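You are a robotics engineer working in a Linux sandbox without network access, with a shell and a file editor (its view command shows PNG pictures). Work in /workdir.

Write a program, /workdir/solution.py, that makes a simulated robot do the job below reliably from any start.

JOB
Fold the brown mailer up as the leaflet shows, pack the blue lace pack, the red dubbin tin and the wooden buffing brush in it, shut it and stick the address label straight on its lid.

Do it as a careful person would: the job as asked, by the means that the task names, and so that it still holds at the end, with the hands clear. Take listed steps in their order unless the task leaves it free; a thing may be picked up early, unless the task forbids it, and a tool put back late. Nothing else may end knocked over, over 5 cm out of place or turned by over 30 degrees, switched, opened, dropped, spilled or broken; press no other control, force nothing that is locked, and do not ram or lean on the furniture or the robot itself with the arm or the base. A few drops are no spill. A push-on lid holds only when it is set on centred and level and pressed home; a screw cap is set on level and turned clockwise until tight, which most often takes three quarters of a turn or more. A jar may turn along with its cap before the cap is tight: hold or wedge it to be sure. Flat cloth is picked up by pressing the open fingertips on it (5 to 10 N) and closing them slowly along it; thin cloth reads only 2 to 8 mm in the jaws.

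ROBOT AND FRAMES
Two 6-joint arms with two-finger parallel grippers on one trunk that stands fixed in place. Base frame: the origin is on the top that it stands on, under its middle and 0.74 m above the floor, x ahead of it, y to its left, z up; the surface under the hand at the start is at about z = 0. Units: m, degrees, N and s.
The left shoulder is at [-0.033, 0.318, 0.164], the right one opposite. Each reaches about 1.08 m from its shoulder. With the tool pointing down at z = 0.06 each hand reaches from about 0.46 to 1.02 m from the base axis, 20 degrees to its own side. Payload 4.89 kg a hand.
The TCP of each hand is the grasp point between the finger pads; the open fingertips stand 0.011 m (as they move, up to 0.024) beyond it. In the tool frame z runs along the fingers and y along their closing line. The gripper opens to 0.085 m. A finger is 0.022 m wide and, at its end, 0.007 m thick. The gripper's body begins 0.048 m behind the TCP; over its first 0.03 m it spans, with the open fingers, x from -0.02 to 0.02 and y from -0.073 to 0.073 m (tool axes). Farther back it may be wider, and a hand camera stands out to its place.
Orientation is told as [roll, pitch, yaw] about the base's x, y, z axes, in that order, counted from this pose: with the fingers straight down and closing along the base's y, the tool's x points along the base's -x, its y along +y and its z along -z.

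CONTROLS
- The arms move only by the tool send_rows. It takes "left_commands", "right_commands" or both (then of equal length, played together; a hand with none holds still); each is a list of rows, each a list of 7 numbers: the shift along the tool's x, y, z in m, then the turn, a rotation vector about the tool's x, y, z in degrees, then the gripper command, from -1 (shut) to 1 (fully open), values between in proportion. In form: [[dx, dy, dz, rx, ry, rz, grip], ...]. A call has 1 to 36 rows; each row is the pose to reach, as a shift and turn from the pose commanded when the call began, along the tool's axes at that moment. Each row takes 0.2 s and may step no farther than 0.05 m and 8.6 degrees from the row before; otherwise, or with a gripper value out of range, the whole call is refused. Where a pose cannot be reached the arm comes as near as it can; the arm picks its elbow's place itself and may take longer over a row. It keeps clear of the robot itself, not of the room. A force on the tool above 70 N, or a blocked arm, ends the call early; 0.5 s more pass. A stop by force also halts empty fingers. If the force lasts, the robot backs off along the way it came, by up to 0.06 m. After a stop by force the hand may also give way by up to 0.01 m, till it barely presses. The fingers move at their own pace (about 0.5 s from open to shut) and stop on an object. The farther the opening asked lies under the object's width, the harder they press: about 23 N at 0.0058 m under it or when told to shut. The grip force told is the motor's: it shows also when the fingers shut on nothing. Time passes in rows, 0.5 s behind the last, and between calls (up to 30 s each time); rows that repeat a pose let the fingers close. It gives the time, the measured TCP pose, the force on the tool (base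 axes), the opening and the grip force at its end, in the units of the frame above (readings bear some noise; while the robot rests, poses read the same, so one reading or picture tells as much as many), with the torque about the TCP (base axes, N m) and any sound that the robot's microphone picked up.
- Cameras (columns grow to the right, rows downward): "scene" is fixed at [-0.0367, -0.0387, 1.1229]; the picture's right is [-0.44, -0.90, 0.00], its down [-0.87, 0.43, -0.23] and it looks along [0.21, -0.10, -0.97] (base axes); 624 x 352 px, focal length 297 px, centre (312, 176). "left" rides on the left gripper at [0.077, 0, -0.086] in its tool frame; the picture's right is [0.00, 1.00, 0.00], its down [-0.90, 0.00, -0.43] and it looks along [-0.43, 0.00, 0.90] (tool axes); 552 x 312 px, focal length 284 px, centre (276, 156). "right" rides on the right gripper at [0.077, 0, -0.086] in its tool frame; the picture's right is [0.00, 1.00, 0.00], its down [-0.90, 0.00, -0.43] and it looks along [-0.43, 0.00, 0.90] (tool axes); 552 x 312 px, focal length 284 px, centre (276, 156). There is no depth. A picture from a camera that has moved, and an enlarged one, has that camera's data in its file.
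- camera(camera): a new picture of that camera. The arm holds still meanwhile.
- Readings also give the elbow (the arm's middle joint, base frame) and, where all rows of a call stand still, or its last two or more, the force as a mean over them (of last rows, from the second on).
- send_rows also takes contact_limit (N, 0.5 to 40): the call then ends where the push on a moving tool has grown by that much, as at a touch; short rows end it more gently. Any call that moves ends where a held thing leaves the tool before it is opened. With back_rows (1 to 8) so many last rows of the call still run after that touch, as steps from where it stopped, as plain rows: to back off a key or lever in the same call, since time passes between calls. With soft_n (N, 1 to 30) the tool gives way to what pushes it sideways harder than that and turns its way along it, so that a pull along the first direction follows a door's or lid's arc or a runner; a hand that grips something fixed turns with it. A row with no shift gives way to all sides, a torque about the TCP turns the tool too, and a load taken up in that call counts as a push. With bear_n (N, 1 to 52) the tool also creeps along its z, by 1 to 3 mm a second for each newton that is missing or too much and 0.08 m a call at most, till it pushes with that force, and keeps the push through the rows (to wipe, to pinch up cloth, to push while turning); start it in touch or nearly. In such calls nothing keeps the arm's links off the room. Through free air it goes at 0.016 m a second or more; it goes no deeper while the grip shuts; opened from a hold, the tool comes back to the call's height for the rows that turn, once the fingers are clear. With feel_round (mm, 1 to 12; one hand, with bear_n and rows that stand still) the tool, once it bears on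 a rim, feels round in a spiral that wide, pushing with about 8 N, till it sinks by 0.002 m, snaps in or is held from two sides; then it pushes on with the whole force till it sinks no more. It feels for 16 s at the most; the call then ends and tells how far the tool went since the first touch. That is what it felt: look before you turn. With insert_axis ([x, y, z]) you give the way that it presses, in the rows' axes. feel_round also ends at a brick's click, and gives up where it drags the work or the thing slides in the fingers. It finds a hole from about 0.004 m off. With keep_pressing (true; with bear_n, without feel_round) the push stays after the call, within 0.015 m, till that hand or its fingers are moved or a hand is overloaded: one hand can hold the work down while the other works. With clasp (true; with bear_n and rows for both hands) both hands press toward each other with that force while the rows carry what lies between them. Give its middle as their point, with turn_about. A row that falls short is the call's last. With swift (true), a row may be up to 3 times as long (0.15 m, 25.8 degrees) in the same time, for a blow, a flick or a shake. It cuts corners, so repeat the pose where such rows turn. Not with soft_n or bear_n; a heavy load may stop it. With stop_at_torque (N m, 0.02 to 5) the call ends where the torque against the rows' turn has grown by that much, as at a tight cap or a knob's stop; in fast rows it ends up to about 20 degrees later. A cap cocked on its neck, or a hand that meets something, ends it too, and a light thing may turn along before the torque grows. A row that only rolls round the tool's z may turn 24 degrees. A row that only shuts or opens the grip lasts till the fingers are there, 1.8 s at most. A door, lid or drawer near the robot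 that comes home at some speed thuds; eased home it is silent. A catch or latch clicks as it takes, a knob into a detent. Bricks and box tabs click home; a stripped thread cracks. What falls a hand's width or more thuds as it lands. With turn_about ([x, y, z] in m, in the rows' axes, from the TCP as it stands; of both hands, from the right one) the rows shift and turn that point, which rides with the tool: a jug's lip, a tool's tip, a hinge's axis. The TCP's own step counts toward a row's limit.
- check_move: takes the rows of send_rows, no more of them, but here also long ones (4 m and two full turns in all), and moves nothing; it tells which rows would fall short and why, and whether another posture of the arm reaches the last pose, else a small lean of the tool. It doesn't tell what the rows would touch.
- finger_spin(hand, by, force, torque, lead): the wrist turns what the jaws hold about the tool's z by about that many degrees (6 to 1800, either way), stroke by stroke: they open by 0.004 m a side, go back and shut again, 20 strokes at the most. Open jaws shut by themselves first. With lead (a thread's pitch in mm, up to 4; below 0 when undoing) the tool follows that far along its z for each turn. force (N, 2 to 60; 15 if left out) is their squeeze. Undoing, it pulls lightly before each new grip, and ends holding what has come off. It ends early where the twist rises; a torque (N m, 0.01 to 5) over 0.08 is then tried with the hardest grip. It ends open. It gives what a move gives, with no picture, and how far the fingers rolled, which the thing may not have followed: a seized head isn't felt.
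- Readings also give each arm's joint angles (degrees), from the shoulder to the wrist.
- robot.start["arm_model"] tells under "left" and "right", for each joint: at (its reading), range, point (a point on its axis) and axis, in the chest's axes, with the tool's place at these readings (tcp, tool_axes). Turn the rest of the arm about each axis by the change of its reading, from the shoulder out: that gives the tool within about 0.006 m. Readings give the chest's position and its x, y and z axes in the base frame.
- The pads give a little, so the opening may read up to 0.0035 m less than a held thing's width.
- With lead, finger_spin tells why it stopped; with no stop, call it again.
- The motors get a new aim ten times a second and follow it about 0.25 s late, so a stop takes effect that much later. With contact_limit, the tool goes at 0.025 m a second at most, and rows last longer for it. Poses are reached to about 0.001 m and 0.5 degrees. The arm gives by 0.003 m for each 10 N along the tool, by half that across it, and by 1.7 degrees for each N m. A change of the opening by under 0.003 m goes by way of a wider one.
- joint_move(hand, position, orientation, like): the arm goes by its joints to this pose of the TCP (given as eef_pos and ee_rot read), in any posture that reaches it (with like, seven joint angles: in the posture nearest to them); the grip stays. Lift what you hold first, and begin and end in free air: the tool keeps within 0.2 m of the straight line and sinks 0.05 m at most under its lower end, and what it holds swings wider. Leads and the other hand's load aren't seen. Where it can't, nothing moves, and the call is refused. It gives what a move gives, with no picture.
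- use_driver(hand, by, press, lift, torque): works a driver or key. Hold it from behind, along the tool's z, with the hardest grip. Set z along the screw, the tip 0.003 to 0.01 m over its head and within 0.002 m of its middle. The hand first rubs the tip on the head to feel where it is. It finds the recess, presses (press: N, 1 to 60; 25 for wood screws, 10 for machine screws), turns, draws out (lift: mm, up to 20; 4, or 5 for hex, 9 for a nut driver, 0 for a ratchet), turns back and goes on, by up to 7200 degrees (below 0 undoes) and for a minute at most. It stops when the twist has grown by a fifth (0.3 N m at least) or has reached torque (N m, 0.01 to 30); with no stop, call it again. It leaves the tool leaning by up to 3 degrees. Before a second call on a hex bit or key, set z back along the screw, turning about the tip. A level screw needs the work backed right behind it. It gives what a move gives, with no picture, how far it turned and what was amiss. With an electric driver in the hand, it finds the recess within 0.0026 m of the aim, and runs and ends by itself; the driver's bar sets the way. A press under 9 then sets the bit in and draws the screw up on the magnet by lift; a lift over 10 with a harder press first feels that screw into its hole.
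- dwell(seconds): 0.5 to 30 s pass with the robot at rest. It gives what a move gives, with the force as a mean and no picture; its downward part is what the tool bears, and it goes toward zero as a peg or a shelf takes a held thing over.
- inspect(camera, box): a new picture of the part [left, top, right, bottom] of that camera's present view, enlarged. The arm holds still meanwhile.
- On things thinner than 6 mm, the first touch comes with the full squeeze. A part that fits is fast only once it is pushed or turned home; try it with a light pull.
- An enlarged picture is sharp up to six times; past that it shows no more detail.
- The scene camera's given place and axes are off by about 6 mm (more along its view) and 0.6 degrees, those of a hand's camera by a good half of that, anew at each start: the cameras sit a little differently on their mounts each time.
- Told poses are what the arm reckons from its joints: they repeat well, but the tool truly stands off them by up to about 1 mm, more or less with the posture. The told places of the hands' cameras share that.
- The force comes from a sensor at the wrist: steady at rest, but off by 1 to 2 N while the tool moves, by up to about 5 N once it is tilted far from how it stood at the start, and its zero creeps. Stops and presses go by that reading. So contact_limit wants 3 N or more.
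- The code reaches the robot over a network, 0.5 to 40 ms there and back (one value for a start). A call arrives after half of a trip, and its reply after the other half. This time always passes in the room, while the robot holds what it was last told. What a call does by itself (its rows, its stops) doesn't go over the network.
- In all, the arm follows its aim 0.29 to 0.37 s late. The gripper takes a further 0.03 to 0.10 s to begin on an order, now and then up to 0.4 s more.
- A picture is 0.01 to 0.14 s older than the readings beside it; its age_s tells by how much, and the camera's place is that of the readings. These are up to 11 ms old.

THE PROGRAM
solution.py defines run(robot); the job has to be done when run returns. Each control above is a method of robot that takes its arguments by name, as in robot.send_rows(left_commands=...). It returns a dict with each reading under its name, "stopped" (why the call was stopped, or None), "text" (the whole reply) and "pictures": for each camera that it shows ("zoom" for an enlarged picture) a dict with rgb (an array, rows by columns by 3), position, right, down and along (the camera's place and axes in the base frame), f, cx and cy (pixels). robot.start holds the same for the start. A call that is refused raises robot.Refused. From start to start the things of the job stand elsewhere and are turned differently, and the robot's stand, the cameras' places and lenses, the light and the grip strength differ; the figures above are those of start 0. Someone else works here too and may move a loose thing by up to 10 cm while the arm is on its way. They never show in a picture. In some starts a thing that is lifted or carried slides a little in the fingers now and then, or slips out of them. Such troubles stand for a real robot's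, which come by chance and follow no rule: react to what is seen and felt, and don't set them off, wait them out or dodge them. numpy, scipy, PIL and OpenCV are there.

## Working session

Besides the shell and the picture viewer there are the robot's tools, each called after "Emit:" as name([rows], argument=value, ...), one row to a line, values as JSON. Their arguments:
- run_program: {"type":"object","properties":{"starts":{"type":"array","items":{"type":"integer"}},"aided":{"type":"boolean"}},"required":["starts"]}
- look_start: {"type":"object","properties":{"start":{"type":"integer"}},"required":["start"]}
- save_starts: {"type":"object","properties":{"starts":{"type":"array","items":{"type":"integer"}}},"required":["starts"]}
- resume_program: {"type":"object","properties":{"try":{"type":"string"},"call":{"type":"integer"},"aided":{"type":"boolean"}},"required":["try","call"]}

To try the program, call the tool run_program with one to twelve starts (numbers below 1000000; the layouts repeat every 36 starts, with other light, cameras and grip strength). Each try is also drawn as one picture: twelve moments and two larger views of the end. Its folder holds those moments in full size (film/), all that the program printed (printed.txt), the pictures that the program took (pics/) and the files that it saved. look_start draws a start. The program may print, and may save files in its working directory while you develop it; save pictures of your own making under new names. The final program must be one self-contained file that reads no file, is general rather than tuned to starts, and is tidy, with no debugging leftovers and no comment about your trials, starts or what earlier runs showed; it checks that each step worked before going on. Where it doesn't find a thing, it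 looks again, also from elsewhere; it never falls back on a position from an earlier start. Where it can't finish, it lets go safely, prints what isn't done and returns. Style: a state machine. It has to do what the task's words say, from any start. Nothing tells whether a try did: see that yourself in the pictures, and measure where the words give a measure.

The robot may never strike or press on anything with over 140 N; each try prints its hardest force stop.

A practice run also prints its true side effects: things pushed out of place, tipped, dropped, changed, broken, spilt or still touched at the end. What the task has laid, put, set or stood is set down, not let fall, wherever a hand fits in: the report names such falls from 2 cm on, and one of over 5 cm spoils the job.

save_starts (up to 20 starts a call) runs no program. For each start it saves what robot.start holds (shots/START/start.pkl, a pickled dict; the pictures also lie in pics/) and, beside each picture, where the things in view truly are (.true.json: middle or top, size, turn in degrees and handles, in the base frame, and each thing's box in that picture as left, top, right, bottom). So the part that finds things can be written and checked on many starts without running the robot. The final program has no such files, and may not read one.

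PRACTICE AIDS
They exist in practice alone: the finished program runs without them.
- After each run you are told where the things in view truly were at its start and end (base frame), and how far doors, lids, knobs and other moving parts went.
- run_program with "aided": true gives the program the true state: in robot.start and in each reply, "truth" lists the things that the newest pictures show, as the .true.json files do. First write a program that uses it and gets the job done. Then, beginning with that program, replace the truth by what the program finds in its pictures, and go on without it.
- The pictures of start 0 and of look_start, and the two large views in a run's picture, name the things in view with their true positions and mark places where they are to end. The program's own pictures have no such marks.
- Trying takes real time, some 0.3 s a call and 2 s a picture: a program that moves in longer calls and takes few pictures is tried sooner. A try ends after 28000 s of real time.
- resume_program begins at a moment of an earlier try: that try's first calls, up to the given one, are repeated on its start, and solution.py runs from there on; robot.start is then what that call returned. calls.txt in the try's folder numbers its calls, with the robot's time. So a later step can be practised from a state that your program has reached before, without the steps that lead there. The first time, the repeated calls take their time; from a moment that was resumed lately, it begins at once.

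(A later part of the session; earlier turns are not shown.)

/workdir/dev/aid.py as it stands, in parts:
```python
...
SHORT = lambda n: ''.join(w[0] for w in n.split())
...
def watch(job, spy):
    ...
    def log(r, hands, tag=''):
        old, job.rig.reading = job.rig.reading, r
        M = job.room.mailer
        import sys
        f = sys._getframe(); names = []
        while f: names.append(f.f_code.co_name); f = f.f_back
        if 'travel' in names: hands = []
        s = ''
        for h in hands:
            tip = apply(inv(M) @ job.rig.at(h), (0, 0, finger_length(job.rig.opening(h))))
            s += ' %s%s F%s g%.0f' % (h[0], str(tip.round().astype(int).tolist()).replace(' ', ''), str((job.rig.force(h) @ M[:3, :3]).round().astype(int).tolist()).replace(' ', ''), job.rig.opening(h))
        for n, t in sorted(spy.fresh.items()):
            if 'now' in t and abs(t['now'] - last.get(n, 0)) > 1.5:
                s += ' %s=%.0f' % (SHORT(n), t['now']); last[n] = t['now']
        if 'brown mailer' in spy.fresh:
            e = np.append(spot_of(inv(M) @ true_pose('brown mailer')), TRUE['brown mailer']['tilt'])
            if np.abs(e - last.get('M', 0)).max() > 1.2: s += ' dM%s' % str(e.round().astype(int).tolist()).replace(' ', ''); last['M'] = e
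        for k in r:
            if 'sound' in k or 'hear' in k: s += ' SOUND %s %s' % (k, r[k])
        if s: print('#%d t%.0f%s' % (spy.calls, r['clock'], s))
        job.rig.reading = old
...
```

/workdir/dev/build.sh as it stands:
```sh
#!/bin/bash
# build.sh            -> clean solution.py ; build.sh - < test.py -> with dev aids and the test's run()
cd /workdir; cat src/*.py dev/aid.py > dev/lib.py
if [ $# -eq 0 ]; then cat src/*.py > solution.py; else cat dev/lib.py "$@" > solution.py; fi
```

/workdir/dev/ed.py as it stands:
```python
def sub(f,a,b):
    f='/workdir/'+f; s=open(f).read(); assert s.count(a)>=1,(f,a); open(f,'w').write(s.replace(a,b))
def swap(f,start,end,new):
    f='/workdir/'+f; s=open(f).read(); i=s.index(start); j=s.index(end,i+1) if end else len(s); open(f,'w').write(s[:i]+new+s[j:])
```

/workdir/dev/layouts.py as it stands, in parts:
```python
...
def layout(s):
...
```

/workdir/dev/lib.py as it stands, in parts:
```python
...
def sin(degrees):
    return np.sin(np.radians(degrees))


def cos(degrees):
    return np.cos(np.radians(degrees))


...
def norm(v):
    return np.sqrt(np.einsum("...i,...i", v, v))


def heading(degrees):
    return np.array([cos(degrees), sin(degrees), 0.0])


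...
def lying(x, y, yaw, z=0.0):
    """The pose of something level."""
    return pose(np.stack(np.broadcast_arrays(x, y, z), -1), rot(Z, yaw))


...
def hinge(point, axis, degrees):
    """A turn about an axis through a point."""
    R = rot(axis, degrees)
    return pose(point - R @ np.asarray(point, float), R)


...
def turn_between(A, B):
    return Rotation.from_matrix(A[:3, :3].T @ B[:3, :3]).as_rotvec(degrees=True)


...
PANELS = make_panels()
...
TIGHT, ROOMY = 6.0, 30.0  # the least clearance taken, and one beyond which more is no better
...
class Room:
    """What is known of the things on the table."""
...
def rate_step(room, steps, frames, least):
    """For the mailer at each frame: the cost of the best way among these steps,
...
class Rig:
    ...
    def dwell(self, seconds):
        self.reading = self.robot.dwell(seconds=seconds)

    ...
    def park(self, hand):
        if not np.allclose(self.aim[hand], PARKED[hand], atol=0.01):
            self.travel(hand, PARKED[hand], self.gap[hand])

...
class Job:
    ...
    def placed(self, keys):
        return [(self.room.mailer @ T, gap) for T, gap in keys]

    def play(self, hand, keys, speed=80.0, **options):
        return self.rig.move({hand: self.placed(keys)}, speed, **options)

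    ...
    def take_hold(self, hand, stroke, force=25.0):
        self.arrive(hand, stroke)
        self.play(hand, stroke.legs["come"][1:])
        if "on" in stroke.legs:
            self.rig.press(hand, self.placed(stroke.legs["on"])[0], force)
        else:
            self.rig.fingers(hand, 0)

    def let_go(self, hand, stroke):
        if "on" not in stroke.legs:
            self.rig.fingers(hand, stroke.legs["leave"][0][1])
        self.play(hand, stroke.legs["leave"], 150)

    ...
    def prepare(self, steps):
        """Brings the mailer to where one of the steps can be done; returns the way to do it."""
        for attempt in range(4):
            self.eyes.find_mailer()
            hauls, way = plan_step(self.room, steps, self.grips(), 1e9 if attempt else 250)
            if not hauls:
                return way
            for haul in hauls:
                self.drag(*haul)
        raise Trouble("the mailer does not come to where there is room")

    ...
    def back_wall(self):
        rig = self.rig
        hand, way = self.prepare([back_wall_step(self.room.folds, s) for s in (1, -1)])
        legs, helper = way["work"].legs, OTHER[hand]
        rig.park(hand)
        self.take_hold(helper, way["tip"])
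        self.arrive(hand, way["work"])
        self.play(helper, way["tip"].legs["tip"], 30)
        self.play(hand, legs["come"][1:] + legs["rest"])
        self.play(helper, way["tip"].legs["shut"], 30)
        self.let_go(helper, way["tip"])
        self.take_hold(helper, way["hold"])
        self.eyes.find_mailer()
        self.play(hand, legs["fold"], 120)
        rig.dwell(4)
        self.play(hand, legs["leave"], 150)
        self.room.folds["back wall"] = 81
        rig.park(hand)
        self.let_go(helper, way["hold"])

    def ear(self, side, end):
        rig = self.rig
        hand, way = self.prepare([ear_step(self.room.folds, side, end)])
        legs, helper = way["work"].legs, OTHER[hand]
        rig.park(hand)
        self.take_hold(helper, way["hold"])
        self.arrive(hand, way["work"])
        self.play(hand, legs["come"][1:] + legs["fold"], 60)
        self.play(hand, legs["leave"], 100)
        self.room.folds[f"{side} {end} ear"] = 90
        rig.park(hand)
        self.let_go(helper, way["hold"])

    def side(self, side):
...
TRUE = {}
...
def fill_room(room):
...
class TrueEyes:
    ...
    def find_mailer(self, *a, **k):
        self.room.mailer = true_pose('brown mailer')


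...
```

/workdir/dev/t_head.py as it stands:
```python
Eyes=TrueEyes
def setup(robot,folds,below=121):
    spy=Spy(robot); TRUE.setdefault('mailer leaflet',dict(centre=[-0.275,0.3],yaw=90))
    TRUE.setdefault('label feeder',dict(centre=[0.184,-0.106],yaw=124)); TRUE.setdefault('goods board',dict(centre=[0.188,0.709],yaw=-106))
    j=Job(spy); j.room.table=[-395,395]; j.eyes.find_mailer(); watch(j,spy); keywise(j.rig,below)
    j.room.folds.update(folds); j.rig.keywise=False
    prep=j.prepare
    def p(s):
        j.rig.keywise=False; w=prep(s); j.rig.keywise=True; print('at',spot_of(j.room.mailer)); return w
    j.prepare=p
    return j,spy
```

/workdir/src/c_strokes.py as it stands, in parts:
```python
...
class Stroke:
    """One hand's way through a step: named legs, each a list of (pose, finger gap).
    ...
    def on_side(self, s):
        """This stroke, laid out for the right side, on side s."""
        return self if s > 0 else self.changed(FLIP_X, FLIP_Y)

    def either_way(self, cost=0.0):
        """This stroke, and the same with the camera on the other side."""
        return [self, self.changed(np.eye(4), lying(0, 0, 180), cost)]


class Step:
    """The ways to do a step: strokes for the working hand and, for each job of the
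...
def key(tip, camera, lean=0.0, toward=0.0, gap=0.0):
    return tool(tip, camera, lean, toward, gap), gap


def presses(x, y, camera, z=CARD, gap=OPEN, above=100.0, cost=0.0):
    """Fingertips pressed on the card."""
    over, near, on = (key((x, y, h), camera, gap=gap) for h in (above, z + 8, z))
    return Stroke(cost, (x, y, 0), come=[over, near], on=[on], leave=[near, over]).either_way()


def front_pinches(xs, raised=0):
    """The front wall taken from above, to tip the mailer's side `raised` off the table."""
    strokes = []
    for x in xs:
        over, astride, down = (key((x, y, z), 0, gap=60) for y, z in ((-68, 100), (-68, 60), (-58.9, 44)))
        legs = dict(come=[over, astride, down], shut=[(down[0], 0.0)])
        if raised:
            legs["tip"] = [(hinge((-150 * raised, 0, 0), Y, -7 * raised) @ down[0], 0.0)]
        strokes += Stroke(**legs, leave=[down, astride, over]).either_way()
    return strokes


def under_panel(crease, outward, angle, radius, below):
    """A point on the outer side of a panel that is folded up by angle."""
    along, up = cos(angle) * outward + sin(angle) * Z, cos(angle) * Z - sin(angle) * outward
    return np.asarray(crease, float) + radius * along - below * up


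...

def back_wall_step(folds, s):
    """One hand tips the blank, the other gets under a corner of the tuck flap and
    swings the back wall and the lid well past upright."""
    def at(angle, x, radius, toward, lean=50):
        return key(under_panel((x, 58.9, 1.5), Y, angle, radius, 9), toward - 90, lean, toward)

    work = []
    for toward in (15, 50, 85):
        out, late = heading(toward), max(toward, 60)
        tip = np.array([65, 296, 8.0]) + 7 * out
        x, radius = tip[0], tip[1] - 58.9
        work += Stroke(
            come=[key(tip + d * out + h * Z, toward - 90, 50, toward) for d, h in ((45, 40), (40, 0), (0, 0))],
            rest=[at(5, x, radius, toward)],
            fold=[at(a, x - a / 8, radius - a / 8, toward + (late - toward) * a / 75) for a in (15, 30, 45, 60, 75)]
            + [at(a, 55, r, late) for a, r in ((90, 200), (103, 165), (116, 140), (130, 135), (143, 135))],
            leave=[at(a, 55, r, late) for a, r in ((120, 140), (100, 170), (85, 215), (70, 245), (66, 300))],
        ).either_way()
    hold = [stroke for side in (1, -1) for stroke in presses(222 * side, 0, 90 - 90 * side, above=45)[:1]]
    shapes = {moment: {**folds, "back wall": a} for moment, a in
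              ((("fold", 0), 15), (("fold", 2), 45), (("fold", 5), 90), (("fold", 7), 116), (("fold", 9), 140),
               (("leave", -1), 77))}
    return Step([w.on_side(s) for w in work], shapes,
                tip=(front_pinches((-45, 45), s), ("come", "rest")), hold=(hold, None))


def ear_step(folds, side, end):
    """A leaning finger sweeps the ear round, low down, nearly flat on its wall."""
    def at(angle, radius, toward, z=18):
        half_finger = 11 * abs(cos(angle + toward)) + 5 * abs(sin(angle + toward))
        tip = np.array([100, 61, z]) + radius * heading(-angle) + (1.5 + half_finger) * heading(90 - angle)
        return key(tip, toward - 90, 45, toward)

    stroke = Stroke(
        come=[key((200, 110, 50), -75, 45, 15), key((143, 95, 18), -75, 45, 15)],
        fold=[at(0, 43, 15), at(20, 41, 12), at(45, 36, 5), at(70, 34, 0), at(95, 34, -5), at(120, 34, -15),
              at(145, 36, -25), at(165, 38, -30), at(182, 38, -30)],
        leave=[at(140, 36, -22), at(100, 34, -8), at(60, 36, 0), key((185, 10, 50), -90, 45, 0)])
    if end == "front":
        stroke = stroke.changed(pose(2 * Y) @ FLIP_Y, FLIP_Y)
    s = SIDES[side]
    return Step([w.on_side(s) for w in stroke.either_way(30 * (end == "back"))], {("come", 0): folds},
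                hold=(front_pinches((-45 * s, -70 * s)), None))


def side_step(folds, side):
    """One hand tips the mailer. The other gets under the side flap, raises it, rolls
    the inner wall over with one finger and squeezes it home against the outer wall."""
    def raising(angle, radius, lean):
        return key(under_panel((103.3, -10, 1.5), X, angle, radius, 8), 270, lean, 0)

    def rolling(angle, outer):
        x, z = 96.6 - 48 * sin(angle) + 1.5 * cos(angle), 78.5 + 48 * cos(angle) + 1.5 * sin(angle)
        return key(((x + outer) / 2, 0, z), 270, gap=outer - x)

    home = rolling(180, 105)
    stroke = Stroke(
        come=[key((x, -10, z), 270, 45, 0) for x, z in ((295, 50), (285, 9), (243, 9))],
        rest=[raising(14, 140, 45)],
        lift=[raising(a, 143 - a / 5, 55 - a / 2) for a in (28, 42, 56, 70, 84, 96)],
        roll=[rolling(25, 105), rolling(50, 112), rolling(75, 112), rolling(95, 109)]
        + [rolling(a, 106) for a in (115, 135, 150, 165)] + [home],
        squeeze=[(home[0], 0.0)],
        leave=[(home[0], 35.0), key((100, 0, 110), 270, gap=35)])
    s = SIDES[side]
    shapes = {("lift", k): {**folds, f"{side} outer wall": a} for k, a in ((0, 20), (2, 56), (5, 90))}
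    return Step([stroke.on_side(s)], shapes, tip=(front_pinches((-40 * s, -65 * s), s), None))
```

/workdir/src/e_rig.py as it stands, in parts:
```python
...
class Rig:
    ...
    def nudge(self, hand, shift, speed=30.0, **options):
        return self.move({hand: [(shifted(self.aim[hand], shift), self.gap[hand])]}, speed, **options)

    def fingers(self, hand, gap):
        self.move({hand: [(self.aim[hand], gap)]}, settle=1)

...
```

```bash
cd /workdir
python3 - <<'EOF'
import sys; sys.path.insert(0,'dev')
from ed import *
swap('src/c_strokes.py','def back_wall_step(','def ear_step(','''def back_wall_step(folds, s):
    """One hand tips the blank, the other gets under the edge of the tuck flap and
    swings the back wall and the lid well past upright."""
    def flank(corner, toward, lean):
        """The shut fingers, with the tip of their leading flank at corner."""
        return key(corner + 11 * (cos(lean) * heading(toward) - sin(lean) * Z), toward + 180, lean, toward)

    work = []
    for toward, x, y in ((90, 50, 305), (45, 70, 302), (0, 72, 285)):
        def at(angle, radius=y - 58.9):
            late = min(angle / 60, 1)
            corner = under_panel((x + late * (40 - x), 58.9, 1.5), Y, angle, radius, 1.5)
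            return flank(corner, toward + late * (max(toward, 60) - toward), max(40 - angle / 3, 15))

        under = np.array([x, y, 17.0])
        work += Stroke(
            come=[flank(under + d * heading(toward) + h * Z, toward, 40) for d, h in ((32, 30), (30, 0), (0, 0))],
            rest=[at(5)],
            lift=[at(a, min(y - 58.9, 246 - a / 6)) for a in (15, 30, 45, 60, 75, 88)],
            ease=[at(a, 232) for a in (70, 55, 42)],
            fold=[at(a, r) for a, r in ((60, 232), (78, 232), (95, 232), (112, 228), (125, 215), (135, 195),
                                        (145, 180))],
            leave=[at(a, r) for a, r in ((125, 215), (108, 235), (90, 245), (74, 250), (72, 295))],
        ).either_way()
    floor = [presses(x, 0, 270)[0] for x in (-40, 40)]
    flap = [presses(222 * side, 0, 90 - 90 * side, above=45)[0] for side in (1, -1)]
    shapes = {moment: {**folds, "back wall": a} for moment, a in
              ((("lift", 0), 15), (("lift", 2), 45), (("lift", 5), 85), (("fold", 3), 110), (("fold", -1), 140),
               (("leave", -1), 81))}
    return Step([w.on_side(s) for w in work], shapes, tip=(front_pinches((-45, 45), s), ("come", "rest")),
                floor=(floor, ("rest", "lift", "ease")), flap=(flap, None))


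''')
swap('src/g_job.py','''        self.take_hold(helper, way["hold"])
        self.eyes.find_mailer()
        self.play(hand, legs["fold"], 120)''','    def ear(','''        self.take_hold(helper, way["floor"])
        self.play(hand, legs["lift"], 120)
        self.play(hand, legs["ease"], 150)
        self.let_go(helper, way["floor"])
        self.room.folds["back wall"] = 45
        self.take_hold(helper, way["flap"])
        self.play(hand, legs["fold"], 120)
        rig.dwell(4)
        self.play(hand, legs["leave"], 150)
        self.room.folds["back wall"] = 81
        rig.park(hand)
        self.let_go(helper, way["flap"])

''')
EOF
sed -n 45,52p runs/029_start1/calls.txt
dev/build.sh dev/t_head.py - <<'EOF'
def run(robot):
    j,spy=setup(robot,{'front wall':81}); rig=j.rig; M=j.room.mailer[:3,:3]
    j.back_wall(); print('BACK')
EOF
sed -i 's/1e9 if attempt else 250/1e9 if attempt else 500/' src/g_job.py solution.py
cd dev; python3 -c "
from lib import *
from layouts import layout
T,e=layout(1); TRUE.update(T); r=Room(); fill_room(r); r.table=e; r.mailer=lying(322,207,-162); r.folds={'front wall':81}
c,w=rate_step(r,[back_wall_step(r.folds,s) for s in (1,-1)],r.mailer[None],TIGHT); print(c,w[0] and w[0][0])
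"
```

```text
45 85.3 s send_rows
46 86.9 s send_rows
47 88.4 s send_rows
48 93.8 s send_rows
49 95.3 s send_rows
50 96.7 s send_rows
51 97.8 s send_rows
52 99.0 s send_rows
[119.6] right
```

Emit:
resume_program(try="029_start1", call=50, aided=true)

```text
start 1: the program ran to its end; ended at 161 s after 39 calls; force stops 0; side effects: none; picture: runs/030_start1/film.png
truly, at the start (base frame, m): brown mailer middle [0.246, 0.246, 0.002], turned 89.0 degrees; blue lace pack middle [0.102, 0.734, 0.018], turned -110.0 degrees; brown mailer inside top [0.242, 0.246, 0.003], turned 89.0 degrees; red dubbin tin middle [0.187, 0.704, 0.018], turned -114.0 degrees; wooden buffing brush middle [0.275, 0.684, 0.019], turned -103.0 degrees; address label middle [0.214, -0.086, 0.075], turned 124.0 degrees; brown mailer left front ear middle [0.34, 0.118, 0.002], turned to -0.0 degrees (shut 90.0, open 0.0); brown mailer left inner wall middle [0.242, 0.021, 0.002], turned to 0.0 degrees (shut 90.0, open 0.0); goods board middle [0.188, 0.709, 0.005], turned -106.0 degrees; brown mailer left wall top middle [0.243, 0.062, 0.002], turned to 0.0 degrees (shut 90.0, open 0.0); brown mailer left outer wall middle [0.244, 0.104, 0.002], turned to -0.0 degrees (shut 90.0, open 0.0); brown mailer front wall middle [0.344, 0.244, 0.002], turned to 0.0 degrees (shut 90.0, open 0.0); label feeder middle [0.184, -0.106, 0.038], turned 124.0 degrees; brown mailer left back ear middle [0.148, 0.121, 0.002], turned to 0.0 degrees (shut 90.0, open 0.0); brown mailer right front ear middle [0.345, 0.371, 0.002], turned to -0.0 degrees (shut 90.0, open 0.0); brown mailer right inner wall middle [0.25, 0.471, 0.002], turned to 0.0 degrees (shut 90.0, open 0.0)
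truly, at the end (base frame, m): brown mailer middle [0.323, 0.207, 0.002], turned -162.0 degrees; blue lace pack middle [0.102, 0.734, 0.018], turned -110.0 degrees; brown mailer inside top [0.325, 0.203, 0.003], turned -162.0 degrees; red dubbin tin middle [0.187, 0.704, 0.018], turned -114.0 degrees; wooden buffing brush middle [0.275, 0.684, 0.019], turned -103.0 degrees; address label middle [0.214, -0.086, 0.075], turned 124.0 degrees; brown mailer right inner wall middle [0.109, 0.137, 0.002], turned to 0.4 degrees (shut 90.0, open 0.0); brown mailer right wall top middle [0.149, 0.15, 0.002], turned to -0.4 degrees (shut 90.0, open 0.0); brown mailer right outer wall middle [0.188, 0.163, 0.002], turned to -0.0 degrees (shut 90.0, open 0.0); brown mailer right front ear middle [0.183, 0.23, 0.038], turned to -0.8 degrees (shut 90.0, open 0.0); brown mailer right back ear middle [0.233, 0.076, 0.002], turned to 0.1 degrees (shut 90.0, open 0.0); brown mailer right lid wing middle [0.268, -0.014, 0.002], turned to 0.1 degrees (shut 90.0, open 0.0); brown mailer front wall middle [0.303, 0.269, 0.039], turned to 79.4 degrees (shut 90.0, open 0.0); brown mailer back wall middle [0.354, 0.114, 0.002], turned to -0.0 degrees (shut 90.0, open 0.0); label feeder middle [0.184, -0.106, 0.038], turned 124.0 degrees; brown mailer lid middle [0.383, 0.023, 0.002], turned to 0.0 degrees (shut 90.0, open 0.0)
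truly, parts that move: brown mailer left front ear turns from 90 (shut) to 0 (open) degrees: -0 at the start, -7.2 to -0 on the way, -0.8 at the end; brown mailer left inner wall turns from 90 (shut) to 0 (open) degrees: 0 at the start, 0 to 0 on the way, -0 at the end; brown mailer left wall top turns from 90 (shut) to 0 (open) degrees: 0 at the start, 0 to 0 on the way, 0 at the end; brown mailer left outer wall turns from 90 (shut) to 0 (open) degrees: -0 at the start, -0.2 to 0.2 on the way, -0.2 at the end; brown mailer front wall turns from 90 (shut) to 0 (open) degrees: 0 at the start, 0 to 138.6 on the way, 79.4 at the end; brown mailer left back ear turns from 90 (shut) to 0 (open) degrees: 0 at the start, 0 to 0.2 on the way, 0.2 at the end; brown mailer right front ear turns from 90 (shut) to 0 (open) degrees: -0 at the start, -7.2 to -0 on the way, -0.8 at the end; brown mailer right inner wall turns from 90 (shut) to 0 (open) degrees: 0 at the start, 0 to 0.4 on the way, 0.4 at the end
at [ 322.  207. -162.]
#1 t98 fw=80
#3 t100 l[-45,-68,60] F[0,0,1] g60
#4 t101 l[-44,-59,43] F[0,0,0] g60
#5 t102 l[-44,-59,38] F[-1,0,1] g3 fw=90
#7 t108 l[-50,-59,51] F[0,0,0] g3 fw=86 dM[-2,1,0,9]
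#8 t109 r[49,344,10] F[0,0,1] g0
#9 t110 r[49,314,10] F[0,2,2] g0
#10 t111 r[48,313,15] F[0,0,0] g0
#11 t112 l[-45,-58,39] F[-1,0,1] g3 fw=90 dM[-1,0,0,0]
#12 t114 l[-45,-58,44] F[0,0,1] g60 fw=80
#13 t115 l[-45,-68,100] F[0,0,0] g60
#15 t120 l[-40,0,10] F[-1,0,1] g85
#16 t121 l[-40,0,2] F[3,-3,22] g86
#17 t122 r[46,304,57] F[0,0,0] g0
#18 t124 r[44,278,116] F[0,0,0] g0
#19 t125 r[42,239,165] F[0,0,0] g0
#20 t126 r[38,189,201] F[0,0,0] g0
#21 t127 r[38,131,224] F[0,-1,0] g0
#22 t129 r[37,79,230] F[0,0,0] g0
#23 t131 r[41,243,151] F[0,-1,1] g0
#24 t132 l[-40,1,100] F[0,0,1] g85
#26 t137 l[222,0,12] F[0,0,1] g85
#27 t139 l[222,1,3] F[1,-3,18] g86
#28 t140 l[222,1,3] F[3,-4,27] g86
#29 t141 r[38,186,198] F[0,0,0] g0
#30 t142 r[38,119,226] F[0,0,0] g0
#31 t144 r[38,51,230] F[0,0,0] g0
#32 t145 r[37,-15,211] F[0,0,1] g0
#33 t146 r[38,-52,176] F[0,0,0] g0
#34 t147 r[38,-67,138] F[0,0,1] g0
#35 t148 r[37,-77,104] F[0,0,0] g0
#37 t156 r[38,163,279] F[0,-1,0] g0
#39 t161 l[222,1,46] F[0,0,0] g85
BACK
```

```bash
cd /workdir && python3 - <<'EOF'
import sys; sys.path.insert(0,'dev')
from ed import *
sub('src/c_strokes.py','def front_pinches(xs, raised=0):','def front_pinches(xs, roll=0):')
sub('src/c_strokes.py',"to tip the mailer's side `raised` off the table.","to tip the mailer's right side up by `roll`.")
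sub('src/c_strokes.py','''        if raised:
            legs["tip"] = [(hinge((-150 * raised, 0, 0), Y, -7 * raised) @ down[0], 0.0)]''','''        if roll:
            legs["tip"] = [(hinge((-185 * np.sign(roll), 0, 0), Y, -roll) @ down[0], 0.0)]''')
sub('src/c_strokes.py','front_pinches((-45, 45), s)','front_pinches((-45, 45), 13 * s)')
sub('src/c_strokes.py','front_pinches((-40 * s, -65 * s), s)','front_pinches((-40 * s, -65 * s), 7 * s)')
sub('dev/aid.py',"        for k in r:\n","""        if TRUE['brown mailer']['tilt'] > 3: s += ' Z ' + ' '.join('%s%.0f' % (SHORT(n), 1000 * t['centre'][2]) for n, t in spy.fresh.items() if n in PANELS and 'ear' not in n)
        for k in r:
""")
EOF
dev/build.sh dev/t_head.py - <<'EOF'
def run(robot):
    j,spy=setup(robot,{'front wall':81}); rig=j.rig; M=j.room.mailer[:3,:3]
    lg=j.let_go
    def l(*a):
        lg(*a); assert TRUE['back wall']['now']>0.5
    j.let_go=l
    j.back_wall(); print('BACK')
EOF
```

```text
(no output)
```

Emit:
resume_program(try="029_start1", call=50, aided=true)

```text
start 1: the program crashed; ended at 116 s after 13 calls; force stops 0; side effects: none; picture: runs/031_start1/film.png
truly, at the start (base frame, m): brown mailer middle [0.246, 0.246, 0.002], turned 89.0 degrees; blue lace pack middle [0.102, 0.734, 0.018], turned -110.0 degrees; brown mailer inside top [0.242, 0.246, 0.003], turned 89.0 degrees; red dubbin tin middle [0.187, 0.704, 0.018], turned -114.0 degrees; wooden buffing brush middle [0.275, 0.684, 0.019], turned -103.0 degrees; address label middle [0.214, -0.086, 0.075], turned 124.0 degrees; brown mailer left front ear middle [0.34, 0.118, 0.002], turned to -0.0 degrees (shut 90.0, open 0.0); brown mailer left inner wall middle [0.242, 0.021, 0.002], turned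 to 0.0 degrees (shut 90.0, open 0.0); goods board middle [0.188, 0.709, 0.005], turned -106.0 degrees; brown mailer left wall top middle [0.243, 0.062, 0.002], turned to 0.0 degrees (shut 90.0, open 0.0); brown mailer left outer wall middle [0.244, 0.104, 0.002], turned to -0.0 degrees (shut 90.0, open 0.0); brown mailer front wall middle [0.344, 0.244, 0.002], turned to 0.0 degrees (shut 90.0, open 0.0); label feeder middle [0.184, -0.106, 0.038], turned 124.0 degrees; brown mailer left back ear middle [0.148, 0.121, 0.002], turned to 0.0 degrees (shut 90.0, open 0.0); brown mailer right front ear middle [0.345, 0.371, 0.002], turned to -0.0 degrees (shut 90.0, open 0.0); brown mailer right inner wall middle [0.25, 0.471, 0.002], turned to 0.0 degrees (shut 90.0, open 0.0)
truly, at the end (base frame, m): brown mailer middle [0.323, 0.207, 0.002], turned -162.0 degrees; blue lace pack middle [0.102, 0.734, 0.018], turned -110.0 degrees; brown mailer inside top [0.324, 0.203, 0.003], turned -162.0 degrees; red dubbin tin middle [0.187, 0.704, 0.018], turned -114.0 degrees; wooden buffing brush middle [0.275, 0.684, 0.019], turned -103.0 degrees; address label middle [0.214, -0.086, 0.075], turned 124.0 degrees; brown mailer tuck flap middle [0.412, -0.065, 0.002], turned to 0.7 degrees (shut 90.0, open 0.0); brown mailer front wall middle [0.303, 0.27, 0.039], turned to 79.5 degrees (shut 90.0, open 0.0); brown mailer left front ear middle [0.423, 0.309, 0.038], turned to -0.8 degrees (shut 90.0, open 0.0); brown mailer lid middle [0.384, 0.023, 0.002], turned to -0.0 degrees (shut 90.0, open 0.0); brown mailer right lid wing middle [0.269, -0.014, 0.002], turned to 0.1 degrees (shut 90.0, open 0.0); brown mailer left outer wall middle [0.458, 0.251, 0.001], turned to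 -0.3 degrees (shut 90.0, open 0.0); brown mailer right front ear middle [0.182, 0.23, 0.038], turned to -0.8 degrees (shut 90.0, open 0.0); brown mailer left wall top middle [0.498, 0.264, 0.001], turned to 0.0 degrees (shut 90.0, open 0.0); label feeder middle [0.184, -0.106, 0.038], turned 124.0 degrees; brown mailer back wall middle [0.354, 0.114, 0.002], turned to 0.0 degrees (shut 90.0, open 0.0)
truly, parts that move: brown mailer left front ear turns from 90 (shut) to 0 (open) degrees: -0 at the start, -0.8 to -0 on the way, -0.8 at the end; brown mailer left inner wall turns from 90 (shut) to 0 (open) degrees: 0 at the start, 0 to 0 on the way, 0 at the end; brown mailer left wall top turns from 90 (shut) to 0 (open) degrees: 0 at the start, 0 to 0 on the way, 0 at the end; brown mailer left outer wall turns from 90 (shut) to 0 (open) degrees: -0 at the start, -0.3 to -0 on the way, -0.3 at the end; brown mailer front wall turns from 90 (shut) to 0 (open) degrees: 0 at the start, 0 to 90.1 on the way, 79.5 at the end; brown mailer left back ear turns from 90 (shut) to 0 (open) degrees: 0 at the start, 0 to 0.2 on the way, 0.2 at the end; brown mailer right front ear turns from 90 (shut) to 0 (open) degrees: -0 at the start, -0.8 to -0 on the way, -0.8 at the end; brown mailer right inner wall turns from 90 (shut) to 0 (open) degrees: 0 at the start, 0 to 0 on the way, 0 at the end
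at [ 322.  207. -162.]
#1 t98 fw=80
#3 t100 l[-45,-68,60] F[0,0,0] g60
#4 t101 l[-45,-59,44] F[0,0,0] g60
#5 t102 l[-45,-59,38] F[0,0,2] g3 fw=90
#7 t109 l[-57,-59,69] F[0,0,0] g3 fw=82 dM[-4,0,0,16] Z fw80 tf0 low1 lwt-8 bw20 l9 rlw37
#8 t110 r[49,343,10] F[0,0,1] g0 Z fw80 tf0 low1 lwt-8 l9 rlw37 bw20
#9 t111 r[49,315,10] F[0,4,2] g0 l=2 dM[-4,-2,0,16] Z fw80 tf-1 low1 l8 rlw35 lwt-8 bw19
#10 t112 r[49,312,14] F[0,0,0] g0 Z fw80 tf-1 low1 l8 rlw36 lwt-9 bw19
#11 t113 l[-45,-59,39] F[0,1,1] g3 fw=90 l=-0 dM[-1,0,0,0]
#12 t115 l[-45,-59,44] F[0,1,0] g60 fw=80
#13 t116 l[-45,-68,100] F[0,0,0] g60
Traceback (most recent call last):
  File "solution.py", line 1106, in run
    j.back_wall(); print('BACK')
    ~~~~~~~~~~~^^
  File "solution.py", line 958, in back_wall
    self.let_go(helper, way["tip"])
    ~~~~~~~~~~~^^^^^^^^^^^^^^^^^^^^
  File "solution.py", line 1104, in l
    lg(*a); assert TRUE['back wall']['now']>0.5
                   ^^^^^^^^^^^^^^^^^^^^^^^^^^^^
AssertionError
```

```bash
cd /workdir && python3 - <<'EOF'
import sys; sys.path.insert(0,'dev')
from ed import *
sub('src/c_strokes.py','def front_pinches(xs, roll=0):','def front_pinches(xs, roll=0, bears=()):')
sub('src/c_strokes.py','Stroke(**legs, leave=[down, astride, over])','Stroke(0, bears, **legs, leave=[down, astride, over])')
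sub('src/c_strokes.py','front_pinches((-45, 45), 13 * s), ("come", "rest")),','front_pinches((-45, 45), 11 * s, [(-150 * s, 205, 0), (-200 * s, 0, 0)]), ("come", "rest")),')
EOF
dev/build.sh dev/t_head.py - <<'EOF'
def run(robot):
    j,spy=setup(robot,{'front wall':81}); rig=j.rig; M=j.room.mailer[:3,:3]
    lg=j.let_go
    def l(*a):
        lg(*a); assert TRUE['back wall']['now']>0.5
    j.let_go=l
    j.back_wall(); print('BACK')
EOF
```

```text
(no output)
```

Emit:
resume_program(try="029_start1", call=50, aided=true)

```text
start 1: the program ran to its end; ended at 162 s after 39 calls; force stops 0; side effects: none; picture: runs/032_start1/film.png
truly, at the start (base frame, m): brown mailer middle [0.246, 0.246, 0.002], turned 89.0 degrees; blue lace pack middle [0.102, 0.734, 0.018], turned -110.0 degrees; brown mailer inside top [0.242, 0.246, 0.003], turned 89.0 degrees; red dubbin tin middle [0.187, 0.704, 0.018], turned -114.0 degrees; wooden buffing brush middle [0.275, 0.684, 0.019], turned -103.0 degrees; address label middle [0.214, -0.086, 0.075], turned 124.0 degrees; brown mailer left front ear middle [0.34, 0.118, 0.002], turned to -0.0 degrees (shut 90.0, open 0.0); brown mailer left inner wall middle [0.242, 0.021, 0.002], turned to 0.0 degrees (shut 90.0, open 0.0); goods board middle [0.188, 0.709, 0.005], turned -106.0 degrees; brown mailer left wall top middle [0.243, 0.062, 0.002], turned to 0.0 degrees (shut 90.0, open 0.0); brown mailer left outer wall middle [0.244, 0.104, 0.002], turned to -0.0 degrees (shut 90.0, open 0.0); brown mailer front wall middle [0.344, 0.244, 0.002], turned to 0.0 degrees (shut 90.0, open 0.0); label feeder middle [0.184, -0.106, 0.038], turned 124.0 degrees; brown mailer left back ear middle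 [0.148, 0.121, 0.002], turned to 0.0 degrees (shut 90.0, open 0.0); brown mailer right front ear middle [0.345, 0.371, 0.002], turned to -0.0 degrees (shut 90.0, open 0.0); brown mailer right inner wall middle [0.25, 0.471, 0.002], turned to 0.0 degrees (shut 90.0, open 0.0)
truly, at the end (base frame, m): brown mailer middle [0.322, 0.209, 0.002], turned -162.0 degrees; blue lace pack middle [0.102, 0.734, 0.018], turned -110.0 degrees; brown mailer inside top [0.324, 0.206, 0.003], turned -162.0 degrees; red dubbin tin middle [0.187, 0.704, 0.018], turned -114.0 degrees; wooden buffing brush middle [0.275, 0.684, 0.019], turned -103.0 degrees; address label middle [0.214, -0.086, 0.075], turned 124.0 degrees; brown mailer right inner wall middle [0.109, 0.139, 0.002], turned to 0.6 degrees (shut 90.0, open 0.0); brown mailer right wall top middle [0.148, 0.152, 0.002], turned to -0.6 degrees (shut 90.0, open 0.0); brown mailer right outer wall middle [0.187, 0.165, 0.002], turned to -0.0 degrees (shut 90.0, open 0.0); brown mailer right back ear middle [0.224, 0.104, 0.037], turned to -1.0 degrees (shut 90.0, open 0.0); brown mailer right front ear middle [0.181, 0.233, 0.038], turned to -0.8 degrees (shut 90.0, open 0.0); brown mailer right lid wing middle [0.237, 0.083, 0.131], turned to 1.1 degrees (shut 90.0, open 0.0); brown mailer back wall middle [0.344, 0.144, 0.039], turned to 74.6 degrees (shut 90.0, open 0.0); brown mailer front wall middle [0.301, 0.272, 0.039], turned to 79.1 degrees (shut 90.0, open 0.0); brown mailer lid middle [0.352, 0.121, 0.131], turned to 1.2 degrees (shut 90.0, open 0.0); label feeder middle [0.184, -0.106, 0.038], turned 124.0 degrees
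truly, parts that move: brown mailer left front ear turns from 90 (shut) to 0 (open) degrees: -0 at the start, -0.8 to -0 on the way, -0.8 at the end; brown mailer left inner wall turns from 90 (shut) to 0 (open) degrees: 0 at the start, 0 to 0 on the way, 0 at the end; brown mailer left wall top turns from 90 (shut) to 0 (open) degrees: 0 at the start, 0 to 0 on the way, 0 at the end; brown mailer left outer wall turns from 90 (shut) to 0 (open) degrees: -0 at the start, -0.3 to -0 on the way, -0.3 at the end; brown mailer front wall turns from 90 (shut) to 0 (open) degrees: 0 at the start, 0 to 92.7 on the way, 79.1 at the end; brown mailer left back ear turns from 90 (shut) to 0 (open) degrees: 0 at the start, 0 to 0.2 on the way, 0.2 at the end; brown mailer right front ear turns from 90 (shut) to 0 (open) degrees: -0 at the start, -0.8 to -0 on the way, -0.8 at the end; brown mailer right inner wall turns from 90 (shut) to 0 (open) degrees: 0 at the start, 0 to 1.2 on the way, 0.6 at the end
at [ 322.  207. -162.]
#1 t98 fw=80
#3 t100 l[-45,-67,60] F[0,0,1] g60
#4 t101 l[-44,-59,44] F[0,0,0] g60
#5 t102 l[-44,-59,38] F[0,0,0] g3 fw=90
#7 t109 l[-33,-58,82] F[-1,-1,0] g3 fw=88 dM[3,1,0,11] Z fw75 tf27 low61 lwt69 bw32 l29 llw52
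#8 t110 r[-51,344,10] F[0,0,1] g0 Z fw75 tf27 low61 lwt69 l29 bw32 llw52
#9 t111 r[-51,314,10] F[0,1,1] g0 Z fw75 tf28 low61 l30 llw52 lwt69 bw32
#10 t112 r[-50,314,14] F[0,1,0] g0 Z fw75 tf34 low62 l33 llw56 lwt69 bw33
#11 t114 l[-45,-59,38] F[0,0,0] g3 bw=3 fw=93 l=2 dM[-1,0,0,3]
#12 t116 l[-45,-59,44] F[0,0,1] g60 fw=79
#13 t117 l[-44,-68,100] F[0,1,0] g60
#15 t122 l[40,1,11] F[0,0,1] g85
#16 t123 l[40,1,2] F[3,-3,23] g86 bw=5 l=4 dM[-1,-1,0,0]
#17 t124 r[-48,304,57] F[0,0,0] g0 bw=11 l=9 tf=3
#18 t126 r[-46,279,115] F[0,2,0] g0 bw=21 l=13 tf=5
#19 t127 r[-44,240,165] F[-1,1,0] g0 bw=36
#20 t128 r[-41,189,202] F[0,1,0] g0 bw=50
#21 t129 r[-42,132,224] F[1,2,0] g0 bw=66 l=12
#22 t130 r[-42,80,230] F[0,1,0] g0 bw=80
#23 t133 r[-44,243,151] F[0,0,1] g0 bw=42 l=2 tf=2
#24 t134 l[40,0,100] F[0,0,0] g85
#25 t137 dM[-1,-2,0,0]
#26 t138 l[222,0,12] F[0,0,1] g85
#27 t140 l[222,2,3] F[2,-4,20] g86
#28 t141 l[222,2,3] F[2,-4,27] g86
#29 t142 r[-42,187,198] F[0,1,0] g0 bw=57
#30 t144 r[-42,120,225] F[0,1,0] g0 bw=73 l=6
#31 t145 r[-42,52,230] F[0,1,0] g0 bw=89
#32 t146 r[-43,-14,211] F[0,0,0] g0 bw=106
#33 t148 r[-43,-52,176] F[0,0,1] g0
#34 t149 r[-43,-67,138] F[0,0,1] g0
#35 t150 r[-43,-77,104] F[0,0,3] g0 l=13
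#37 t158 r[-41,163,279] F[0,0,0] g0 bw=75 l=1
#39 t162 l[222,1,46] F[-1,0,1] g85
BACK
```

```bash
cd /workdir
python3 - <<'EOF'
import sys; sys.path.insert(0,'dev')
from ed import *
sub('src/c_strokes.py','''(112, 228), (125, 215), (135, 195),
                                        (145, 180))],
            leave=[at(a, r) for a, r in ((125, 215), (108, 235),''','''(112, 225), (124, 195), (133, 150),
                                        (143, 115))],
            leave=[at(a, r) for a, r in ((130, 155), (120, 200), (108, 235),''')
EOF
dev/build.sh dev/t_head.py - <<'EOF'
def run(robot):
    j,spy=setup(robot,{'front wall':79,'back wall':75}); rig=j.rig; M=j.room.mailer[:3,:3]
    j.ear('right','front'); j.ear('right','back'); print('EARS')
EOF
tail -1 runs/032_start1/calls.txt
```

```text
89 162.3 s send_rows
```

Emit:
resume_program(try="032_start1", call=89, aided=true)

```text
start 1: the program ran to its end; ended at 250 s after 51 calls; force stops 0; side effects: none; picture: runs/033_start1/film.png
truly, at the start (base frame, m): brown mailer middle [0.246, 0.246, 0.002], turned 89.0 degrees; blue lace pack middle [0.102, 0.734, 0.018], turned -110.0 degrees; brown mailer inside top [0.242, 0.246, 0.003], turned 89.0 degrees; red dubbin tin middle [0.187, 0.704, 0.018], turned -114.0 degrees; wooden buffing brush middle [0.275, 0.684, 0.019], turned -103.0 degrees; address label middle [0.214, -0.086, 0.075], turned 124.0 degrees; brown mailer left front ear middle [0.34, 0.118, 0.002], turned to -0.0 degrees (shut 90.0, open 0.0); brown mailer left inner wall middle [0.242, 0.021, 0.002], turned to 0.0 degrees (shut 90.0, open 0.0); goods board middle [0.188, 0.709, 0.005], turned -106.0 degrees; brown mailer left wall top middle [0.243, 0.062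, 0.002], turned to 0.0 degrees (shut 90.0, open 0.0); brown mailer left outer wall middle [0.244, 0.104, 0.002], turned to -0.0 degrees (shut 90.0, open 0.0); brown mailer front wall middle [0.344, 0.244, 0.002], turned to 0.0 degrees (shut 90.0, open 0.0); label feeder middle [0.184, -0.106, 0.038], turned 124.0 degrees; brown mailer left back ear middle [0.148, 0.121, 0.002], turned to 0.0 degrees (shut 90.0, open 0.0); brown mailer right front ear middle [0.345, 0.371, 0.002], turned to -0.0 degrees (shut 90.0, open 0.0); brown mailer right inner wall middle [0.25, 0.471, 0.002], turned to 0.0 degrees (shut 90.0, open 0.0)
truly, at the end (base frame, m): brown mailer middle [0.322, 0.25, 0.002], turned -54.0 degrees; blue lace pack middle [0.102, 0.734, 0.018], turned -110.0 degrees; brown mailer inside top [0.325, 0.253, 0.003], turned -54.0 degrees; red dubbin tin middle [0.187, 0.704, 0.018], turned -114.0 degrees; wooden buffing brush middle [0.275, 0.684, 0.019], turned -103.0 degrees; address label middle [0.214, -0.086, 0.075], turned 124.0 degrees; brown mailer front wall middle [0.269, 0.211, 0.039], turned to 79.7 degrees (shut 90.0, open 0.0); brown mailer left front ear middle [0.194, 0.313, 0.038], turned to -0.7 degrees (shut 90.0, open 0.0); brown mailer left outer wall middle [0.238, 0.365, 0.002], turned to 0.1 degrees (shut 90.0, open 0.0); brown mailer back wall middle [0.386, 0.297, 0.035], turned to 58.8 degrees (shut 90.0, open 0.0); brown mailer left back ear middle [0.31, 0.399, 0.033], turned to -1.0 degrees (shut 90.0, open 0.0); brown mailer left wall top middle [0.213, 0.398, 0.002], turned to -0.0 degrees (shut 90.0, open 0.0); brown mailer lid middle [0.425, 0.327, 0.117], turned to 0.2 degrees (shut 90.0, open 0.0); brown mailer right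 back ear middle [0.428, 0.2, 0.047], turned to 83.0 degrees (shut 90.0, open 0.0); brown mailer left lid wing middle [0.353, 0.424, 0.116], turned to 0.2 degrees (shut 90.0, open 0.0); brown mailer left inner wall middle [0.188, 0.431, 0.002], turned to -0.0 degrees (shut 90.0, open 0.0)
truly, parts that move: brown mailer left front ear turns from 90 (shut) to 0 (open) degrees: -0 at the start, -0.8 to -0 on the way, -0.7 at the end; brown mailer left inner wall turns from 90 (shut) to 0 (open) degrees: 0 at the start, 0 to 0 on the way, -0 at the end; brown mailer left wall top turns from 90 (shut) to 0 (open) degrees: 0 at the start, 0 to 0 on the way, -0 at the end; brown mailer left outer wall turns from 90 (shut) to 0 (open) degrees: -0 at the start, -0.3 to 0.1 on the way, 0.1 at the end; brown mailer front wall turns from 90 (shut) to 0 (open) degrees: 0 at the start, 0 to 92.7 on the way, 79.7 at the end; brown mailer left back ear turns from 90 (shut) to 0 (open) degrees: 0 at the start, -1 to 0.2 on the way, -1 at the end; brown mailer right front ear turns from 90 (shut) to 0 (open) degrees: -0 at the start, -0.8 to 172 on the way, 88.6 at the end; brown mailer right inner wall turns from 90 (shut) to 0 (open) degrees: 0 at the start, 0 to 1.2 on the way, 0.5 at the end
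#1 t166 bw=75 fw=79
#3 t175 l[60,-59,43] F[0,0,0] g60
#4 t177 l[60,-59,38] F[0,0,1] g3 bw=72 fw=90
#5 t181 l[25,36,38] F[0,0,1] g3 dM[-12,-38,108,0]
#6 t183 l[59,-59,44] F[0,0,1] g60 fw=80 dM[0,0,0,0]
#7 t184 l[60,-68,100] F[0,0,0] g60
at [322. 249. -54.]
#9 t191 l[-45,-68,60] F[-1,0,1] g60
#10 t192 l[-45,-59,44] F[0,0,1] g60
#11 t194 l[-45,-59,38] F[0,0,1] g3 bw=68 fw=90
#13 t199 r[143,-92,18] F[0,0,1] g0
#14 t200 r[144,-71,18] F[0,-1,1] g0
#15 t201 r[144,-57,18] F[-1,-1,1] g0 rfe=14 dM[-1,2,1,0]
#16 t202 r[135,-41,18] F[0,-1,1] g0 rfe=38
#17 t203 r[122,-29,18] F[1,-1,0] g0 rfe=64
#18 t204 r[104,-24,18] F[1,0,1] g0 rfe=90
#19 t205 r[92,-24,18] F[2,1,1] g0 rfe=110 dM[-1,1,1,0]
#20 t206 r[78,-28,19] F[1,1,1] g0 rfe=139
#21 t207 r[67,-35,18] F[0,2,0] g0 rfe=161
#22 t208 r[63,-45,19] F[1,4,0] g0 rfe=172 dM[0,-1,-1,0]
#23 t209 r[81,-25,18] F[-1,1,1] g0 rfe=132 dM[0,0,0,0]
#24 t210 r[101,-23,19] F[-1,0,1] g0 rfe=95
#25 t211 r[129,-32,19] F[-1,0,1] g0 rfe=89
#26 t213 r[186,-7,51] F[-1,0,0] g0
#28 t218 l[-46,-59,44] F[0,0,1] g61 fw=80
#29 t220 l[-46,-68,100] F[1,0,1] g61
at [322. 250. -54.]
#31 t222 l[-45,-68,60] F[1,0,1] g61
#32 t223 l[-45,-59,44] F[0,0,0] g61
#33 t224 l[-45,-59,38] F[0,0,1] g3 bw=67 fw=90
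#35 t230 r[144,96,19] F[1,1,1] g0
#36 t231 r[144,76,18] F[-1,1,0] g0 bw=69 rbe=6
#37 t232 r[144,61,18] F[0,2,0] g0 bw=78 rbe=17
#38 t233 r[135,46,18] F[0,2,0] g0 bw=80 rbe=40
#39 t234 r[122,34,18] F[1,2,1] g0 rbe=65
#40 t235 r[104,28,19] F[1,1,0] g0 rbe=91
#41 t236 r[92,28,19] F[2,1,1] g0 rbe=108
#42 t237 r[78,32,19] F[1,-1,1] g0 bw=74 rbe=132
#43 t238 r[67,40,19] F[1,0,1] g0 bw=65 rbe=149
#44 t239 r[62,50,19] F[0,-1,1] g0 bw=59 rbe=163
#45 t240 r[81,31,19] F[0,0,1] g0 rbe=124
#46 t241 r[101,28,19] F[-1,0,1] g0 rbe=93
#47 t242 r[129,37,19] F[-1,0,1] g0 rbe=83
#48 t244 r[186,12,51] F[-1,0,1] g0
#50 t249 l[-45,-59,44] F[0,0,0] g60 fw=80
#51 t250 l[-46,-68,100] F[0,0,0] g60
EARS
```

```bash
cd /workdir
dev/build.sh dev/t_head.py - <<'EOF'
def run(robot):
    j,spy=setup(robot,{'front wall':79,'back wall':75,'right front ear':88,'right back ear':83}); rig=j.rig; M=j.room.mailer[:3,:3]
    ks=[key(p,-90,45,0) for p in ((150,60,40),(140,105,40),(85,105,40),(85,68,40),(85,100,40),(150,100,50))]
    if norm(turn_between(rig.at('right'),j.placed(ks)[0][0]))>90: ks=[(T@lying(0,0,180),g) for T,g in ks]
    j.play('right',ks,130)
    rig.fingers('left',60); rig.nudge('left',60*Z,130)
    def shot(): 
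        spy.camera(camera='right'); spy.camera(camera='left'); spy.camera(camera='scene'); print({SHORT(n):round(t['now']) for n,t in TRUE.items() if 'now' in t})
    f=rig.fingers
    def fi(h,g):
        if h=='right' and g==0: shot()
        f(h,g)
        if h=='right': print(rig.reading['text'][-300:])
    rig.fingers=fi
    j.side('right'); shot()
EOF
tail -6 runs/033_start1/calls.txt
```

```text
135 241.0 s send_rows
136 242.0 s send_rows
137 243.5 s send_rows
138 247.3 s send_rows
139 248.8 s send_rows
140 250.2 s send_rows
```

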